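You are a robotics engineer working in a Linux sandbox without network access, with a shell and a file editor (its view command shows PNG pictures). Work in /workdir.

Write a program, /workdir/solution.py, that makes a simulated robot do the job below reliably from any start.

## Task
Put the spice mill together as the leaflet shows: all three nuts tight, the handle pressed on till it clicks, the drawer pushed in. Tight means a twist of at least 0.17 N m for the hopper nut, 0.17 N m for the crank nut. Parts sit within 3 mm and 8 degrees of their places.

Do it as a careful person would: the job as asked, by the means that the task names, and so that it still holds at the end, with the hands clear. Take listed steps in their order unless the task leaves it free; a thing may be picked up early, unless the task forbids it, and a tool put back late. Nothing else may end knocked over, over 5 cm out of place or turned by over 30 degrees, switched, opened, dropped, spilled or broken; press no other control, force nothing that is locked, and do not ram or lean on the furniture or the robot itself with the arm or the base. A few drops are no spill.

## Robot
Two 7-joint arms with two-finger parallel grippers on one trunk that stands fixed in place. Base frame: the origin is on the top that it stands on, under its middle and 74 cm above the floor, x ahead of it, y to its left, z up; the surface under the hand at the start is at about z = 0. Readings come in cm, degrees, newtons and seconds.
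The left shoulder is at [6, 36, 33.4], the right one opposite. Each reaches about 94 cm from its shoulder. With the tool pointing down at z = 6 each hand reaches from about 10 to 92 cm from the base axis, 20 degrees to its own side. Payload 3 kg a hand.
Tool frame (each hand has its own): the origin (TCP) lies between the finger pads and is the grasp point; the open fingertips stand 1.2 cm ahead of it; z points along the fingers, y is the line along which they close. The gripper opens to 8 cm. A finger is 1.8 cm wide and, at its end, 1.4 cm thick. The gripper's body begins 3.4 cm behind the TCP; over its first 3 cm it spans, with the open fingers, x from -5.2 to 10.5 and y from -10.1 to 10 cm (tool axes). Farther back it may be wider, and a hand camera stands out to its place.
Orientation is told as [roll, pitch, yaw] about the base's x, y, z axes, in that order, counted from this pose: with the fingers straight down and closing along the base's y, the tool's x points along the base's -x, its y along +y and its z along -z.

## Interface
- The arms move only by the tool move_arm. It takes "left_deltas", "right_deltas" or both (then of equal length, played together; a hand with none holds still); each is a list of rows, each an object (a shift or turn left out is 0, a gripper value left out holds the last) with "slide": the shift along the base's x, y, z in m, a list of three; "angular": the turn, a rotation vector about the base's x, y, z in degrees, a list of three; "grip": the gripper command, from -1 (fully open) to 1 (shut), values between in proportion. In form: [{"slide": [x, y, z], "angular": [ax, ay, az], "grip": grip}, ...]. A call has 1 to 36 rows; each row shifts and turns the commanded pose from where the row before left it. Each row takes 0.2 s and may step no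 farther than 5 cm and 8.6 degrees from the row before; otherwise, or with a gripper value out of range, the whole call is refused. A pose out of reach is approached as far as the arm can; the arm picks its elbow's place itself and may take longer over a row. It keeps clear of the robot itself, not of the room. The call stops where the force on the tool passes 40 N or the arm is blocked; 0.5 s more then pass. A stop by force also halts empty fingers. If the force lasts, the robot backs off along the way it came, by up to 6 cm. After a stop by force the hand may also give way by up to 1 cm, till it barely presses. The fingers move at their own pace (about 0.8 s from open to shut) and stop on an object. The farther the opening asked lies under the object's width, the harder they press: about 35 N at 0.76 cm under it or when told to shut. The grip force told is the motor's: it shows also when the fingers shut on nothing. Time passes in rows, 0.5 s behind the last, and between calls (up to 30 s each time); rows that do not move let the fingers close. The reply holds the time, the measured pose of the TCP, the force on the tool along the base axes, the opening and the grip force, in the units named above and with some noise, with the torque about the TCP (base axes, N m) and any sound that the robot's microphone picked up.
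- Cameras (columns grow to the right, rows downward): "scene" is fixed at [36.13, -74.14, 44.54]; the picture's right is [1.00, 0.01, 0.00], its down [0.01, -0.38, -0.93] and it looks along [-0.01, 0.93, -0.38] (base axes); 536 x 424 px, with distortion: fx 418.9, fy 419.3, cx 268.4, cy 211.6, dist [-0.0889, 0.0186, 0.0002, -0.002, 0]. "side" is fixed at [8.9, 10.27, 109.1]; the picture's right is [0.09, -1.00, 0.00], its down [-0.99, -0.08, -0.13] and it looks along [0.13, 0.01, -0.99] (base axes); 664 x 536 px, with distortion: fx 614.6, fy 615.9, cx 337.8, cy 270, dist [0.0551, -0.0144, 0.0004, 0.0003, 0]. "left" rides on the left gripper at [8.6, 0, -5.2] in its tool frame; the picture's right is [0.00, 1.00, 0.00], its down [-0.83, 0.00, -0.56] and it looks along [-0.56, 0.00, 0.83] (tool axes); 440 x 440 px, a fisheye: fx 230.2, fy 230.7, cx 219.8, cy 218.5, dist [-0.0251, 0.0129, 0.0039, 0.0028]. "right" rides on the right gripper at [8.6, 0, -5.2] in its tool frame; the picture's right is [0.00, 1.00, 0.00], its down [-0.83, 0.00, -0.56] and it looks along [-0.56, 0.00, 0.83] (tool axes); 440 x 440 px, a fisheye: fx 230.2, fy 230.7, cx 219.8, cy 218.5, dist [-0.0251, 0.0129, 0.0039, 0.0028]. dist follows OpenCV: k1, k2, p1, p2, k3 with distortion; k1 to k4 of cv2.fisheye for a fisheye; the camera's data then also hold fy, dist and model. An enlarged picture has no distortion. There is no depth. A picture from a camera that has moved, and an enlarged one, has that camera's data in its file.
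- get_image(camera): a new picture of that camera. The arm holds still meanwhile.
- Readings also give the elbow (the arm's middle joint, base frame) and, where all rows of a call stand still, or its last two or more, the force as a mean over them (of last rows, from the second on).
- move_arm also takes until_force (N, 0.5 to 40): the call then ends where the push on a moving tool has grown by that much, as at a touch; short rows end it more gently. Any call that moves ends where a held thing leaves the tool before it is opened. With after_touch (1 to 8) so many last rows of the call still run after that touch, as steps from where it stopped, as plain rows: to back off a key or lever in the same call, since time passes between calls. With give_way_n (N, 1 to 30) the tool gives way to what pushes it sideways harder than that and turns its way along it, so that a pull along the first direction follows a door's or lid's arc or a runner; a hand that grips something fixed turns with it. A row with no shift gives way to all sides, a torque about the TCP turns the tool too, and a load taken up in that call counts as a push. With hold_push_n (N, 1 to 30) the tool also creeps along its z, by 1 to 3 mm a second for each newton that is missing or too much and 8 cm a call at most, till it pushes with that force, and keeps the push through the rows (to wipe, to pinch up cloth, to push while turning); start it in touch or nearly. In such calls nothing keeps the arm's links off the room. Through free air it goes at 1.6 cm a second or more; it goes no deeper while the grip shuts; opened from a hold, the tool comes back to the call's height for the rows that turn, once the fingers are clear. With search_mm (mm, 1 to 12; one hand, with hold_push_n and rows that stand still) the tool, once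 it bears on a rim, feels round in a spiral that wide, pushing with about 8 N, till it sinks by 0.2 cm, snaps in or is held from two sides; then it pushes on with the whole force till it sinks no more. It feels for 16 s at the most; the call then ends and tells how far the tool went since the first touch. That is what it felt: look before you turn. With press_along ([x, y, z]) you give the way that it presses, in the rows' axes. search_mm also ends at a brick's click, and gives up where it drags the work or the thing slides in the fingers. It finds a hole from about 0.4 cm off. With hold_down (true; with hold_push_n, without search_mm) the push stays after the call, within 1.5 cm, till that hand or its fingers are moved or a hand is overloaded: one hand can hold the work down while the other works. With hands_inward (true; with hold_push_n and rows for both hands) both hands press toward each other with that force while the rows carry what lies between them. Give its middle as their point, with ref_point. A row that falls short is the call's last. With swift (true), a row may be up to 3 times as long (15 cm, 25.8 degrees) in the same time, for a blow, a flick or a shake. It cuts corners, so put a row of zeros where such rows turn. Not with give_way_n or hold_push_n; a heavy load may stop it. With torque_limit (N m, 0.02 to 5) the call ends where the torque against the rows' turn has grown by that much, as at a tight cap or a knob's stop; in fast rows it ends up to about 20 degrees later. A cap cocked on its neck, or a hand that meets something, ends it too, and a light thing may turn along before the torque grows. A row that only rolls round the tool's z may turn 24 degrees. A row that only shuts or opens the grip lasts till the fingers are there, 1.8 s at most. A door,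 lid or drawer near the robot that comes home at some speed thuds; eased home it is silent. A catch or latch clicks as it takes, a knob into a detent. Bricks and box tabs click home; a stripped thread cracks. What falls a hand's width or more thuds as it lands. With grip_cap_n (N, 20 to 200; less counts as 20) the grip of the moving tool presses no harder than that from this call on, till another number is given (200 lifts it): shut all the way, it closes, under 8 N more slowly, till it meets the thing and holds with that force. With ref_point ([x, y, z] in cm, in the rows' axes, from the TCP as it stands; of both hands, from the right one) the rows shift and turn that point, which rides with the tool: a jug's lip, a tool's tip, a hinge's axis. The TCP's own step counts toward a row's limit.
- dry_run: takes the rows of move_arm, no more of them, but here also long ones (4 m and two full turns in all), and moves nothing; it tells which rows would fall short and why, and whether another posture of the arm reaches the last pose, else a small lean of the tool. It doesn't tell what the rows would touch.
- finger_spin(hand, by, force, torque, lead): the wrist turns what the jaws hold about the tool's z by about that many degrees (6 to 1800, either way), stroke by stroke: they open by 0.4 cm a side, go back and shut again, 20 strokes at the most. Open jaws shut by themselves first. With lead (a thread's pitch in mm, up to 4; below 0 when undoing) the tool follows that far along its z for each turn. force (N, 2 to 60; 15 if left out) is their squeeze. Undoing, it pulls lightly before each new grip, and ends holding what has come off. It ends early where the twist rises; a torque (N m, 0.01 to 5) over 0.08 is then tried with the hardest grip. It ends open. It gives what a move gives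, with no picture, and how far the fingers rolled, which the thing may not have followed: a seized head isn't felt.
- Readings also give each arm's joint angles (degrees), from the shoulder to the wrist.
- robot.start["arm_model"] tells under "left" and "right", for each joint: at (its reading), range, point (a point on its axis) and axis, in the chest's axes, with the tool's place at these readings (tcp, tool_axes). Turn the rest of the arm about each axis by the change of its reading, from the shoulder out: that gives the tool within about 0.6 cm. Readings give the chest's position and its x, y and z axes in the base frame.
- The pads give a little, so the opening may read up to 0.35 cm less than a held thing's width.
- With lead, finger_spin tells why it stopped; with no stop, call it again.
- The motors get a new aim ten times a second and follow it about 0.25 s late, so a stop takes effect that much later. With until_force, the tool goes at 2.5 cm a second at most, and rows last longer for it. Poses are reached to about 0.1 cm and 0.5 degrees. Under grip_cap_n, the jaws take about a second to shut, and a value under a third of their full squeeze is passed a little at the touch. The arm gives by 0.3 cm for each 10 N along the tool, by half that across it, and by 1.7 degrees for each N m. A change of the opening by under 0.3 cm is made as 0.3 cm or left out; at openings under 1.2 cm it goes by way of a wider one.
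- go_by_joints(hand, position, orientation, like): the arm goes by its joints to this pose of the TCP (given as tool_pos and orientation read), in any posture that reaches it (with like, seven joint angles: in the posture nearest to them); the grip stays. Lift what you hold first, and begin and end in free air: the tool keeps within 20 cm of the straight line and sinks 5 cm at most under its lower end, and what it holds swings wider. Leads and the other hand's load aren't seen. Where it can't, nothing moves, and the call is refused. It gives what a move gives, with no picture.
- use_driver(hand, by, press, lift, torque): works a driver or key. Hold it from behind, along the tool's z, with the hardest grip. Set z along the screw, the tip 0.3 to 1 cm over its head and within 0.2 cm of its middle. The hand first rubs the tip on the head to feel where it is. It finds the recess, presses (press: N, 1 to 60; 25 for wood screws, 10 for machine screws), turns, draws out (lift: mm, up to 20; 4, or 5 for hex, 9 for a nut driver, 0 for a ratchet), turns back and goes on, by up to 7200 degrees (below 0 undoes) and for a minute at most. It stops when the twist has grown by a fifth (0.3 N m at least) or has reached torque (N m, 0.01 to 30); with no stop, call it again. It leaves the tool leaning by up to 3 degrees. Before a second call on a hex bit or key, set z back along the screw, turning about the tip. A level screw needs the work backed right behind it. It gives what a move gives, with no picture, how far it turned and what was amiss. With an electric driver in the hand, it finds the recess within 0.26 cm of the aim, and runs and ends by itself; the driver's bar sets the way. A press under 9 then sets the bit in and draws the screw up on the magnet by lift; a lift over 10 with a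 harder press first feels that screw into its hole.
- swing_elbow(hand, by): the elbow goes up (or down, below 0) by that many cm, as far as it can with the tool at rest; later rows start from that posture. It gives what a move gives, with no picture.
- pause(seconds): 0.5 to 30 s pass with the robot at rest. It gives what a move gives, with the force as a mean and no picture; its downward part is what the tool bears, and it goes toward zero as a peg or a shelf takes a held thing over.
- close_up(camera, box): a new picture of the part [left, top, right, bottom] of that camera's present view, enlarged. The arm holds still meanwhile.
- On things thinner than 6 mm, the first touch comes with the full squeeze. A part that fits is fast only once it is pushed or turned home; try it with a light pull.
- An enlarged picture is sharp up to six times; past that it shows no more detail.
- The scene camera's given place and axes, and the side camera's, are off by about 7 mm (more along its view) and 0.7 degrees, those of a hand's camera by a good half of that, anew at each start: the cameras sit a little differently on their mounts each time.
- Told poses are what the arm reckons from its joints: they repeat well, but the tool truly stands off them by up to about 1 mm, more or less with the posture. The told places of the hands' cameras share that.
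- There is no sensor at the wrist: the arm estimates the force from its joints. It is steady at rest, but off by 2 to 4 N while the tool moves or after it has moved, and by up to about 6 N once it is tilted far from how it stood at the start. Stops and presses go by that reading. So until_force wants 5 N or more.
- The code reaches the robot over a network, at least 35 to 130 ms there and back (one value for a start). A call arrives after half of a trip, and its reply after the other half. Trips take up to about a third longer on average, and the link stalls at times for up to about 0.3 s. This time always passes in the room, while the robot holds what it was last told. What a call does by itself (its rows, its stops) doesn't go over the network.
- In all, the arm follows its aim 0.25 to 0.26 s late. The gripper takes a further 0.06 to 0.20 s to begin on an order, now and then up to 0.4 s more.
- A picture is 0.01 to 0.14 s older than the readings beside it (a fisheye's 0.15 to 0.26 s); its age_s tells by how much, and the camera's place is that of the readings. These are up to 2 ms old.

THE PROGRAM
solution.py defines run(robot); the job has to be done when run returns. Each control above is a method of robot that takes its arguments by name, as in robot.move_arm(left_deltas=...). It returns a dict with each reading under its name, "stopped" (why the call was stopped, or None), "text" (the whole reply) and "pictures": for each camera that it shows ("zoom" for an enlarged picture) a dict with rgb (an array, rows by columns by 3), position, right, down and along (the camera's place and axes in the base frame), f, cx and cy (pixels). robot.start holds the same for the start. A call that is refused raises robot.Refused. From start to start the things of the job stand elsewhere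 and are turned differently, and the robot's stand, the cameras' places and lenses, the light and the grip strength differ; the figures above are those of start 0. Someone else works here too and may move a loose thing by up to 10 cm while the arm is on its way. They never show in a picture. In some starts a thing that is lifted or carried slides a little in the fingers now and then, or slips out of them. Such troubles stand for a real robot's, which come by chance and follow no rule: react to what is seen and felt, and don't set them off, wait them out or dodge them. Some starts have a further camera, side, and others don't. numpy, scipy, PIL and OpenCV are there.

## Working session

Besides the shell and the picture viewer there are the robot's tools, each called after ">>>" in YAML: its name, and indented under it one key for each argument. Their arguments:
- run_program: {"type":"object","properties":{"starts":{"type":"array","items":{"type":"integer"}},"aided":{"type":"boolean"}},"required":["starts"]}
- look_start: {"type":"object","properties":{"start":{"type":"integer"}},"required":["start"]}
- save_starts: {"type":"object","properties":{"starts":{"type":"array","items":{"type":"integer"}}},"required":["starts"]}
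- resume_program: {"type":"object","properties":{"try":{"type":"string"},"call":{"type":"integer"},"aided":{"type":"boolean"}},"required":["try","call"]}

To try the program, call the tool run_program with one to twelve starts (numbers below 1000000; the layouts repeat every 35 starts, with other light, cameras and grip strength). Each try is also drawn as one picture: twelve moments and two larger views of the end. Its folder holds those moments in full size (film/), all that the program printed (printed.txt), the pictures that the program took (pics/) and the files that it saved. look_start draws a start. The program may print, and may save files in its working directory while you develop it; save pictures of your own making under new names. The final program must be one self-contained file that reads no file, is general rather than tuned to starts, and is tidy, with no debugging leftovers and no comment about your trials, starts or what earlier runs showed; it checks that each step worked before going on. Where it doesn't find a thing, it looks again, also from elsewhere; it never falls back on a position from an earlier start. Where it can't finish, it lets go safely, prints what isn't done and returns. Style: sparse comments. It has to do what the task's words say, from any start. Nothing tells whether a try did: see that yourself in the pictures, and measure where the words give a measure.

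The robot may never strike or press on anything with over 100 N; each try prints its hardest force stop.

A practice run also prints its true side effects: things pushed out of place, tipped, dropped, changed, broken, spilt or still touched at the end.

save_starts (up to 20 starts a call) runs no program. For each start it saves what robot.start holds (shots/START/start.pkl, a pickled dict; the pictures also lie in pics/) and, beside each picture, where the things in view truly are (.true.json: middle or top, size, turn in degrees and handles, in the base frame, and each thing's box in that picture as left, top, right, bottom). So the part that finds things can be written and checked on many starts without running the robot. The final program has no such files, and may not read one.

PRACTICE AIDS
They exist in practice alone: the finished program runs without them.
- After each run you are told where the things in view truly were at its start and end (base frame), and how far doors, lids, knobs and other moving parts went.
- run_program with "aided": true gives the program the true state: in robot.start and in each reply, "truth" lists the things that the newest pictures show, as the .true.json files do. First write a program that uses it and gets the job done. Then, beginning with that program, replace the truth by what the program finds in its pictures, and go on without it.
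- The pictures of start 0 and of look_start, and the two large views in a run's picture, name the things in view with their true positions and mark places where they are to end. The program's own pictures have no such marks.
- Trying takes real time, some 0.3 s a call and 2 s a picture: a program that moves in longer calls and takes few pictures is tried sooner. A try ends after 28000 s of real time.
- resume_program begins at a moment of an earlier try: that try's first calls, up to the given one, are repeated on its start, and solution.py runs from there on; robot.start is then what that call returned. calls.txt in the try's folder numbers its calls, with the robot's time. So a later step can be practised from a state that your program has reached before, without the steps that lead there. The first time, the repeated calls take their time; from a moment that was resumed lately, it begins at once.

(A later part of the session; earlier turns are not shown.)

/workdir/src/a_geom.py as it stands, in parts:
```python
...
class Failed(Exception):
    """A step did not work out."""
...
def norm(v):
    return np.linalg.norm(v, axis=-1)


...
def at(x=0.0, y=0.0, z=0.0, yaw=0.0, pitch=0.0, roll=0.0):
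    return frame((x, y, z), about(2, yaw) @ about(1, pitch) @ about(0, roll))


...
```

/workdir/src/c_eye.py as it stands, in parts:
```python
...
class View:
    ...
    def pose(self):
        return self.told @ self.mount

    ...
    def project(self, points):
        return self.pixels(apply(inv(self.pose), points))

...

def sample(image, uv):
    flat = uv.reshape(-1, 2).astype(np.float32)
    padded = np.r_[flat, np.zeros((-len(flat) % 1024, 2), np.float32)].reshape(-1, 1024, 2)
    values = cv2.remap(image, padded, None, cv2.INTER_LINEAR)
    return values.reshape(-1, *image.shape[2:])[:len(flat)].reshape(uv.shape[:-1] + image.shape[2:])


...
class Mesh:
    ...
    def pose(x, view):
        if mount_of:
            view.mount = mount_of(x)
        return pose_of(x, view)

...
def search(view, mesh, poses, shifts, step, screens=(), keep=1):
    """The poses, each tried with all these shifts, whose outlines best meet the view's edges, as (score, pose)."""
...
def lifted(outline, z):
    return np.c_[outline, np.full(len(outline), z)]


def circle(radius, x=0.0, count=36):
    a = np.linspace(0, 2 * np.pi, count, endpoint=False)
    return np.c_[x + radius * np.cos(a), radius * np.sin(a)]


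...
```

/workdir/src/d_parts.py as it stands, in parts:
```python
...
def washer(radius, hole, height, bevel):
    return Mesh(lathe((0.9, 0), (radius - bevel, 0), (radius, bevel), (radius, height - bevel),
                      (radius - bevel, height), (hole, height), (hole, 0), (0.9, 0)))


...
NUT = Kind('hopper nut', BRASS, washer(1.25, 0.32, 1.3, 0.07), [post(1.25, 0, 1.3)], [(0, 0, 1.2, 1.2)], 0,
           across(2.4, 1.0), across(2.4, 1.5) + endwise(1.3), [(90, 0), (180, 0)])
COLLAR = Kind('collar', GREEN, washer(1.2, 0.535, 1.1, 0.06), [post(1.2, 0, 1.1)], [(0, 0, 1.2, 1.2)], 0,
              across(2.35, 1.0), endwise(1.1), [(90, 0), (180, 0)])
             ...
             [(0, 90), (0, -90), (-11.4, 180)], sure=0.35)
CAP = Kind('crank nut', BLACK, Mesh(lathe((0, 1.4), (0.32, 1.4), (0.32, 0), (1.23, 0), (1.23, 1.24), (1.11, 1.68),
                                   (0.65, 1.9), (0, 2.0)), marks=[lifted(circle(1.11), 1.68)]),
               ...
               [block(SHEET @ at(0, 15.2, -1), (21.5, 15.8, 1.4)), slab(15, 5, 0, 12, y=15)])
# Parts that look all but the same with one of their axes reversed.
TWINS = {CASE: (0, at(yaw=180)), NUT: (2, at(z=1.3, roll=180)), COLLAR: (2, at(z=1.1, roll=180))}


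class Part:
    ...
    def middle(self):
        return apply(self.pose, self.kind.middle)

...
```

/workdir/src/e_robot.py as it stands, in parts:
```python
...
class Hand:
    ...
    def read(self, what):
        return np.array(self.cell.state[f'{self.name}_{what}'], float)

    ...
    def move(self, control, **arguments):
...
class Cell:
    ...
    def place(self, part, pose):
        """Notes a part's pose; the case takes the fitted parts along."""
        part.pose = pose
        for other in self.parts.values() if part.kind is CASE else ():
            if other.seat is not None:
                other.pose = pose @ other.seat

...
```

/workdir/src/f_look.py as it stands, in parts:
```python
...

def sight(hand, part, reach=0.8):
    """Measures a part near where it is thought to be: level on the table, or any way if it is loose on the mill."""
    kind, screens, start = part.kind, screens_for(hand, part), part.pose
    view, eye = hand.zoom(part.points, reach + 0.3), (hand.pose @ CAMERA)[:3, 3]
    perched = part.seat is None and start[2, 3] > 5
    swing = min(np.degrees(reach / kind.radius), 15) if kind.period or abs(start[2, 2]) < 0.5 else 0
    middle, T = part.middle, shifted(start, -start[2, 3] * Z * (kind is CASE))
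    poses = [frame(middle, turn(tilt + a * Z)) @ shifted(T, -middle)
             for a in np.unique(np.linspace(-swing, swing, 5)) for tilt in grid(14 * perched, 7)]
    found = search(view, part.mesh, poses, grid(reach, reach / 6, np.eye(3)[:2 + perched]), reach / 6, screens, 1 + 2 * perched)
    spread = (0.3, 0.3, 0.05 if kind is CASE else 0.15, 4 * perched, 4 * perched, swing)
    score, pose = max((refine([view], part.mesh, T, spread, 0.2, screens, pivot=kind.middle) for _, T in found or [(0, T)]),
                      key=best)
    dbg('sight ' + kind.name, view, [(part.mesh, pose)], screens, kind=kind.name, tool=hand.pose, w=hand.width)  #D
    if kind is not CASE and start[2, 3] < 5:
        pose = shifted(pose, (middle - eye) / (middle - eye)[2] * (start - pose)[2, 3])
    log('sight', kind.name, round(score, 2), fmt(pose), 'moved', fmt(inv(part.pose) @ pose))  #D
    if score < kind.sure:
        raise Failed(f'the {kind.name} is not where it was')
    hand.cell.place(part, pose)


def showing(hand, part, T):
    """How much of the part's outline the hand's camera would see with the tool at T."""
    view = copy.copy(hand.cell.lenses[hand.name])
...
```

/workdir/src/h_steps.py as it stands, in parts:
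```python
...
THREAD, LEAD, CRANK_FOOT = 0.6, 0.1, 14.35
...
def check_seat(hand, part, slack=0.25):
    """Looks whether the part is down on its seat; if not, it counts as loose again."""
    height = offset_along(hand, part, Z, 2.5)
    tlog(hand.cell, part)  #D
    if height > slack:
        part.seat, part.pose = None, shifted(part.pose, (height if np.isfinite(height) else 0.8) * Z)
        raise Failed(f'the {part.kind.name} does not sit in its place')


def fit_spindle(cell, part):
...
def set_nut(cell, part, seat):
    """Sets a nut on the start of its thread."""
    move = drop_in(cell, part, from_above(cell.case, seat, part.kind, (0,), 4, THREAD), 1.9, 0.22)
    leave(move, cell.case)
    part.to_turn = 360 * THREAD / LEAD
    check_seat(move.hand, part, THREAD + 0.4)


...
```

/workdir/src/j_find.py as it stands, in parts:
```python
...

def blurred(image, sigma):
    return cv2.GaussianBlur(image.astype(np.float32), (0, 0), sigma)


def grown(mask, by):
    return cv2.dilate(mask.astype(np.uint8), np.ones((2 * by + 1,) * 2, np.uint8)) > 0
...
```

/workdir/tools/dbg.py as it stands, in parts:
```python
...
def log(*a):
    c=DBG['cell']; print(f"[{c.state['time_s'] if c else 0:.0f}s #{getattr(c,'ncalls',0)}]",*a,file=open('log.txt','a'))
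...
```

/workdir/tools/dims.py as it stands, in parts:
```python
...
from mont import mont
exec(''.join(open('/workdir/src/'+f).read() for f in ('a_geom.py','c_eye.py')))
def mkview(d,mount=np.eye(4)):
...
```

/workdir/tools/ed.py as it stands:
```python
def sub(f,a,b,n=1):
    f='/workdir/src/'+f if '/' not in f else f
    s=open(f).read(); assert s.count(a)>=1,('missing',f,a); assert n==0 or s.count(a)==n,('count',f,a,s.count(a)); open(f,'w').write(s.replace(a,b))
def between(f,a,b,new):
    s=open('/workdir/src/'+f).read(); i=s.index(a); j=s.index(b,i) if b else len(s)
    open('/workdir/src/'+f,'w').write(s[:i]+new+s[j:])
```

```bash
cd /workdir/tools; cat > /tmp/e1.py <<'EOF'
from ed import *
sub('d_parts.py',"""# Parts that look all but the same with one of their axes reversed.
""","""
# Parts that look all but the same with one of their axes reversed. The washers' bores are countersunk from below.
""")
sub('d_parts.py',"""COLLAR: (2, at(z=1.1, roll=180))}
""","""COLLAR: (2, at(z=1.1, roll=180))}
BORES = {NUT: 0.32, COLLAR: 0.535}
""")
sub('f_look.py',"""def sight(hand, part, reach=0.8):""",'''def countersunk(view, washer):
    """Whether the upper face of a nut or the collar ends well outside its bore."""
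    margins = np.arange(0.25, -0.12, -0.01)
    points = washer.middle + washer.kind.middle[2] * Z + lifted(circle(1), 0)[:, None] * (BORES[washer.kind] + margins[:, None])
    light = sample(np.log(blurred(view.rgb, 1.0) + 25), view.project(points))
    steps = norm(light[:, 3:] - light[:, :-3])
    edged = steps > 0.03 + 3 * np.median(steps[:, :8])
    ends = np.where(edged.any(1), margins[edged.argmax(1) + 2], 0)
    log('mouth', np.median(ends.reshape(2, -1).mean(0)))  #D
    return np.median(ends.reshape(2, -1).mean(0)) > 0.085


def sight(hand, part, reach=0.8):''')
sub('f_look.py',"""        raise Failed(f'the {kind.name} is not where it was')
    hand.cell.place(part, pose)
""","""        raise Failed(f'the {kind.name} is not where it was')
    hand.cell.place(part, pose)
    if kind in BORES and part.tumbled and abs(pose[2, 2]) > 0.9 and countersunk(view, part) != (pose[2, 2] < 0):
        part.pose = pose @ TWINS[kind][1]
        raise Failed(f'the {kind.name} lies the other way up')
""")
sub('h_steps.py',"""        raise Failed(f'the {part.kind.name} does not sit in its place')
""","""        raise Failed(f'the {part.kind.name} does not sit in its place')
    return height
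""")
sub('h_steps.py',"""    check_seat(move.hand, part, THREAD + 0.4)
""","""    if check_seat(move.hand, part, THREAD + 0.4) < 0.2 and part.kind is NUT:
        part.seat, part.pose = None, part.pose @ TWINS[NUT][1]
        raise Failed('the hopper nut is upside down and misses its thread')
""")
s=open('/workdir/src/j_find.py').read()
blk='''def blurred(image, sigma):
    return cv2.GaussianBlur(image.astype(np.float32), (0, 0), sigma)


'''
sub('j_find.py',blk,'')
sub('c_eye.py','def sample(image, uv):',blk+'def sample(image, uv):')
EOF
PYTHONPATH=. python3 /tmp/e1.py; cd ..; for s in 33 17 24 28 30 34 3; do echo "== $s"; grep -E "NUTYAW|FAILED|crack" runs/057_start$s/log.txt | cut -c1-110 | sed 's/hopper nut/hn/;s/crank nut/cn/' | tr '\n' '|'; echo; grep -m1 gripped runs/057_start$s/log.txt | grep -o " g[0-9.]*"; done
```

```text
== 33
[405s #323] NUTYAW hn -165 [38.15 -2.81]|[443s #352] NUTYAW hn -173 [38.22 -3.  ]|[480s #379] NUTYAW hn -174 [38.24 -3.21]|[697s #533] NUTYAW hn 109 [38.17 -3.13]|[730s #556] NUTYAW hn 104 [38.1  -2.82]|[772s #589] NUTYAW hn 102 [38.07 -2.52]|[1133s #861] NUTYAW cn 115 [38.06 -2.51]|[1173s #892] NUTYAW cn 84 [38.08 -2.48]|[1206s #915] NUTYAW cn 61 [38.06 -2.5 ]|
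 g
 g21.5
== 17
[507s #381] NUTYAW hn 75 [31.11  8.26]|[540s #405] NUTYAW hn 73 [30.96  8.34]|[581s #439] NUTYAW hn 70 [30.85  8.42]|[865s #658] NUTYAW hn 142 [30.85  8.36]|[900s #685] NUTYAW hn 141 [30.89  8.27]|[934s #708] NUTYAW hn 139 [30.93  8.19]|[992s #762] FAILED the crank slipped out of the fingers|[1038s #795] FAILED the crank had to be tipped over|[1092s #832] FAILED the crank had to be tipped over|[1137s #861] FAILED the crank slipped out of the fingers|[1483s #1108] NUTYAW cn -116 [31.03  8.25]|[1520s #1137] NUTYAW cn -162 [31.03  8.22]|[1551s #1158] NUTYAW cn -166 [31.06  8.22]|[1705s #1301] FAILED the handle does not go in|
 g
 g25.9
== 24
[112s #95] FAILED the hopper slipped out of the fingers|[204s #151] FAILED the burr ring slipped out of the fingers|[307s #244] FAILED the burr ring slipped out of the fingers|[620s #479] NUTYAW hn -117 [28.55  7.61]|[656s #508] NUTYAW hn -121 [28.45  7.81]|[690s #533] NUTYAW hn -122 [28.39  7.98]|[902s #690] NUTYAW hn 73 [28.39  7.76]|[930s #708] NUTYAW hn 71 [28.53  7.61]|[959s #728] NUTYAW hn 70 [28.66  7.43]|[1309s #1002] NUTYAW cn -143 [28.63  7.51]|[1346s #1032] NUTYAW cn 156 [28.62  7.52]|[1379s #1056] NUTYAW cn 156 [28.61  7.51]|
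 g
 g25.1
== 28
[515s #386] NUTYAW hn 59 [37.73 -0.47]|[746s #544] NUTYAW hn -87 [37.74 -0.37]|[759s #554] FAILED the collar is not where it was|[1160s #849] NUTYAW cn -19 [37.69 -0.46]|
 g
 g38.6
== 30
[309s #249] FAILED the hopper has shifted in the fingers|[572s #438] NUTYAW hn 28 [26.87  8.94]|[604s #462] NUTYAW hn 24 [26.77  8.88]|[930s #736] NUTYAW hn 80 [26.85  8.96]|[959s #755] NUTYAW hn 80 [26.93  8.92]|[1368s #1081] NUTYAW cn -66 [27.01  8.91]|[1398s #1101] NUTYAW cn -69 [27.02  8.92]|
 g
 g33.2
== 34
[535s #420] NUTYAW hn -176 [37.75 -8.5 ]|[550s #429] FAILED the fingers met something beside the nut|[616s #504] NUTYAW hn -179 [37.62 -8.42]|[650s #530] NUTYAW hn 179 [37.42 -8.26]|[869s #688] NUTYAW hn 62 [37.38 -8.34]|[900s #710] NUTYAW hn 60 [37.53 -8.33]|[1279s #999] NUTYAW cn 177 [37.55 -8.32]|[1313s #1026] NUTYAW cn 176 [37.55 -8.28]|
 g
 g30.2
== 3
[122s #90] FAILED the hn slipped out of the fingers|[633s #456] NUTYAW hn -115 [26.34  2.67]|[669s #483] NUTYAW hn -120 [26.4   2.89]|[701s #504] NUTYAW hn -122 [26.41  3.17]|[930s #660] NUTYAW hn -74 [26.47  3.12]|[963s #683] NUTYAW hn -77 [26.5   2.99]|[998s #708] NUTYAW hn -78 [26.55  2.86]|[1099s #789] FAILED the crank slipped out of the fingers|[1458s #1044] NUTYAW cn 91 [26.49  2.79]|[1495s #1072] NUTYAW cn 60 [26.47  2.79]|[1527s #1093] NUTYAW cn 56 [26.45  2.8 ]|[1766s #1293] FAILED the drawer does not go in|
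 g
 g24.3
```

```bash
cd /workdir; for s in 24 33 30 28; do echo "== $s"; awk '/STEP crank nut/{p=1} /STEP crank along/{p=0} p' runs/057_start$s/log.txt | grep -E "twists|NUTYAW|TRUE|crank 0|offset" | sed -E 's/twists \[.*\] (-?[0-9.]+) \[(.*)\]/tw \1 \2/; s/, / /g' | cut -c1-130; done
```

```text
== 24
[1066s #834] offset crank nut 0.72 [-0.14 -0.05  0.55] ypr[-1.  -1.2  0.6]
[1066s #835]   TRUE crank nut rel [-0.1   0.01 16.7 ] yaw 108 tilt 1 [15.7 17.7]
[1067s #838] crank 0.71 [-0.14  0.03 -0.02] ypr[88.7 10.5  1.6]
[1244s #928] tw -0.09 3.36 3.36 3.36 3.36 3.36 3.36 3.36 3.36 3.36 3.36 3.36 3.36
[1255s #941] tw 0.17 2.41 2.41 2.41 2.41 2.38 2.38 2.38 2.38 2.38 2.41 2.44 2.41
[1270s #956] tw -0.05 3.42 3.42 3.42 3.42 3.42 3.42 3.42 3.42 3.42 3.42 3.42 3.42
[1281s #969] tw 0.17 2.38 2.38 2.38 2.41 2.41 2.41 2.41 2.38 2.38 2.38 2.41 2.41
[1295s #984] tw -0.03 3.39 3.39 3.39 3.39 3.39 3.39 3.39 3.39 3.39 3.39 3.39 3.39
[1306s #997] tw 0.2 2.41 2.38 2.38 2.38 2.41 2.41 2.41 2.38 2.38 2.38 2.41 2.41
[1309s #1002] NUTYAW crank nut -143 [28.63  7.51]
[1346s #1032] NUTYAW crank nut 156 [28.62  7.52]
[1379s #1056] NUTYAW crank nut 156 [28.61  7.51]
[1379s #1057] offset crank nut 0.77 [ 0.13  0.03 -0.07] ypr[ 0.8  0.5 -0.4]
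[1379s #1058]   TRUE crank nut rel [-0.11 -0.09 16.1 ] yaw 66 tilt 0 [15.1 17.1]
== 33
[887s #700] offset crank nut 0.69 [-0.08  0.07  0.59] ypr[ 0.3 -0.1 -0.2]
[887s #701]   TRUE crank nut rel [ 0.1 -0.2 16.7] yaw 176 tilt 1 [15.7 17.7]
[889s #704] crank 0.77 [-0.08 -0.05  0.09] ypr[-89.3   9.   -0.6]
[1060s #787] tw -0.08 3.42 3.42 3.42 3.42 3.42 3.42 3.42 3.42 3.42 3.42 3.42 3.42
[1074s #800] tw 0.1 2.41 2.44 2.44 2.41 2.38 2.38 2.38 2.38 2.41 2.44 2.44 2.41
[1089s #815] tw -0.07 3.42 3.42 3.42 3.42 3.42 3.42 3.42 3.42 3.42 3.42 3.42 3.42
[1103s #828] tw 0.1 2.38 2.38 2.41 2.41 2.44 2.41 2.38 2.38 2.38 2.41 2.44 2.44
[1118s #843] tw -0.09 3.42 3.42 3.42 3.42 3.42 3.42 3.42 3.42 3.42 3.42 3.42 3.42
[1130s #856] tw 0.14 2.41 2.38 2.38 2.41 2.44 2.44 2.41 2.38 2.38 2.41 2.41 2.44
[1133s #861] NUTYAW crank nut 115 [38.06 -2.51]
[1173s #892] NUTYAW crank nut 84 [38.08 -2.48]
[1206s #915] NUTYAW crank nut 61 [38.06 -2.5 ]
[1206s #916] offset crank nut 0.77 [ 0.08 -0.06 -0.04] ypr[-0.3  0.1  0.3]
[1206s #917]   TRUE crank nut rel [ 0.  -0.  16.1] yaw 112 tilt 0 [15.1 17.1]
== 30
[1116s #908] offset crank nut 0.74 [ 0.02 -0.03  0.53] ypr[-0.1  0.   0.1]
[1116s #909]   TRUE crank nut rel [-0.03  0.1  16.7 ] yaw -110 tilt 1 [15.7 17.7]
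[1124s #916] crank 0.78 [0.12 0.13 0.06] ypr[91.2 10.3  0.7]
[1301s #1007] tw 0.05 3.41 3.41 3.41 3.41 3.41 3.41 3.41 3.41 3.41 3.41 3.41 3.41
[1312s #1020] tw 0.24 2.36 2.36 2.36 2.39 2.41 2.4 2.36 2.36 2.36 2.38 2.4 2.41
[1328s #1035] tw -0.03 3.35 3.35 3.35 3.35 3.35 3.35 3.35 3.35 3.35 3.35 3.35 3.35
[1339s #1048] tw 0.28 2.41 2.38 2.36 2.36 2.36 2.36 2.36 2.39 2.41 2.4 2.38 2.36
[1354s #1063] tw 0.01 3.41 3.41 3.41 3.41 3.41 3.41 3.41 3.41 3.41 3.41 3.41 3.41
[1365s #1076] tw 0.23 2.36 2.38 2.41 2.41 2.38 2.36 2.36 2.36 2.4 2.41 2.39 2.36
[1368s #1081] NUTYAW crank nut -66 [27.01  8.91]
[1398s #1101] NUTYAW crank nut -69 [27.02  8.92]
[1398s #1102] offset crank nut 0.77 [0.05 0.05 0.01] ypr[-0.7  0.3 -0.2]
[1398s #1103]   TRUE crank nut rel [ 0.03 -0.1  16.1 ] yaw 147 tilt 0 [15.1 17.0]
== 28
[910s #685] offset crank nut 0.76 [-0.14  0.    0.64] ypr[-0.5 -1.3 -0.6]
[910s #686]   TRUE crank nut rel [ 0.14  0.04 16.7 ] yaw -153 tilt 1 [15.7 17.7]
[916s #692] crank 0.79 [0.09 0.11 0.03] ypr[-0.3  9.8  5.8]
[1090s #775] tw -0.11 3.36 3.36 3.36 3.36 3.36 3.36 3.36 3.36 3.36 3.36 3.36 3.36
[1102s #788] tw 0.22 2.38 2.35 2.35 2.35 2.35 2.35 2.35 2.35 2.35 2.35 2.35 2.35
[1118s #803] tw -0.05 3.36 3.36 3.36 3.36 3.36 3.36 3.36 3.36 3.36 3.36 3.36 3.36
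[1129s #816] tw 0.24 2.38 2.41 2.41 2.38 2.35 2.35 2.35 2.41 2.41 2.38 2.35 2.35
[1145s #831] tw -0.1 3.39 3.39 3.39 3.39 3.39 3.39 3.39 3.39 3.39 3.39 3.39 3.39
[1156s #844] tw 0.23 2.38 2.41 2.41 2.38 2.35 2.35 2.35 2.38 2.41 2.38 2.35 2.35
[1160s #849] NUTYAW crank nut -19 [37.69 -0.46]
[1160s #850] offset crank nut 0.74 [ 0.01 -0.02 -0.  ] ypr[0.1 0.7 0.1]
[1160s #851]   TRUE crank nut rel [ 0.05  0.09 16.1 ] yaw 110 tilt 0 [15.1 17.1]
```

```bash
cd /workdir; for f in runs/05[17]_start*/log.txt runs/048_start*/log.txt; do awk '/STEP crank nut/{p=1} /STEP crank along/{p=0} p' $f | grep -E "stroke" | tail -14 | python3 -c "
import sys,re
L=[re.search(r'stroke (\S+).*M\[.*, (\S+)\] w(\S+) g(\S+)',l).groups() for l in sys.stdin]
if L: print('$f'[5:16],L[0][3],L[0][0],' '.join('%3d'%(float(m)*100) for t,m,w,g in L),'|',' '.join(w[2:].ljust(2,'0') for t,m,w,g in L))
"; done
```

```text
051_start1/ 38.7 881  -8   4 -10   5  -8   7   4   0  -6  17  25  37  22  25 | 38 38 38 40 40 40 40 40 40 40 36 40 36 40
051_start12 33.2 870  12  15  12   8  26  16  18   2  21  35  48  56  56  54 | 39 39 39 39 39 39 39 39 39 39 36 36 39 36
051_start15 40.8 890  10   0   6   2  -6  -9   0  -3 -10  -1  18  28  18  23 | 35 35 35 35 35 35 35 35 35 35 35 35 35 35
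051_start25 36.7 915   8   9   6   0   5  12   4  13  -1  21  39  36  34  36 | 37 37 37 37 37 37 37 37 37 37 37 37 42 42
051_start27 24.3 908   6  -3  -3   1  -3  -4  -8  -5  -5  11  15  16  28  26 | 38 38 38 38 38 38 38 38 38 38 38 38 41 41
051_start33 20.8 910  -7 -11  -4  -2 -11   0 -11 -14  -3   6  18   8   4  18 | 41 41 41 41 41 41 41 41 41 41 38 44 41 44
051_start5/ 44.2 934  -8 -25 -20  -2 -24  -4  -5 -10   0 -11  24  12  34  22 | 38 38 35 38 38 38 38 38 38 35 35 38 35 35
051_start7/ 36.6 896  14  27  19   7   4   9   5  -1  12   7  35  42  53  47 | 40 40 40 40 40 40 40 37 37 37 37 37 40 40
057_start17 26.1 917  12   9  10   9   0   1   8  -4  17   3  35  34  39  36 | 38 37 37 37 37 37 37 37 37 37 37 42 40 38
057_start24 24.3 869  13  -8  -3   1 -10 -10 -15   2   2   9  27  13  15  35 | 38 38 38 38 38 38 38 38 38 38 38 38 41 38
057_start28 38.6 922  -4  -7   2   0  -6  -4   0  -3   1  12  19  37   3   4 | 35 35 35 35 35 35 35 35 35 35 35 35 38 38
057_start3/ 25.1 884 -13 -17 -17 -10 -12 -28  -5 -16 -21   3  11  20   9  -6 | 38 38 38 38 38 39 39 39 39 39 38 38 38 38
057_start30 33.7 921  12  -7  -8 -11  -8 -11   8  -8   1   8  25  18  28  21 | 36 36 36 36 36 36 36 36 36 36 36 41 36 41
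057_start33 21.2 909  -6  -4 -10   1 -12 -12  -5  -9  -8  -1  14   5   8  19 | 44 44 41 41 44 44 44 44 44 44 38 44 44 41
057_start34 29.8 878  -2   3   5   0   6  -2   7  -3  -6  10  30  34  36  26 | 37 37 37 37 37 37 37 37 37 37 37 38 39 38
048_start0/ 34.9 890  -4   1  -6   5  11   3  -4   9  -8  14  26  15  13  16 | 38 38 38 38 38 35 38 38 35 35 35 38 38 38
048_start11 28.2 912  -5  -4  -1   7 -13  -6   4 -11   0  10  28  25  26  18 | 38 38 38 38 38 38 38 38 38 38 38 41 38 41
048_start16 25.9 890   7  13   2   7   3  -4  -3  -8   5  17  28  30   9  -9 | 37 37 37 37 37 37 37 37 37 37 37 41 37 37
048_start2/ 24.8 918 -11  -1   3  -4  -7 -14  -6   2  -7   4  20  -1   6   9 | 41 41 41 41 41 41 41 37 37 37 37 41 44 41
048_start23 37.1 867 -15 -35 -11  -8 -30 -31 -17 -11 -12   5  16  36  18  26 | 38 38 38 40 40 38 38 38 40 40 35 38 40 38
048_start4/ 25.6 901   8   5  10   3  11   1  11  11   5  21  32  28  34  41 | 41 38 38 38 38 38 38 38 38 38 38 44 41 41
```

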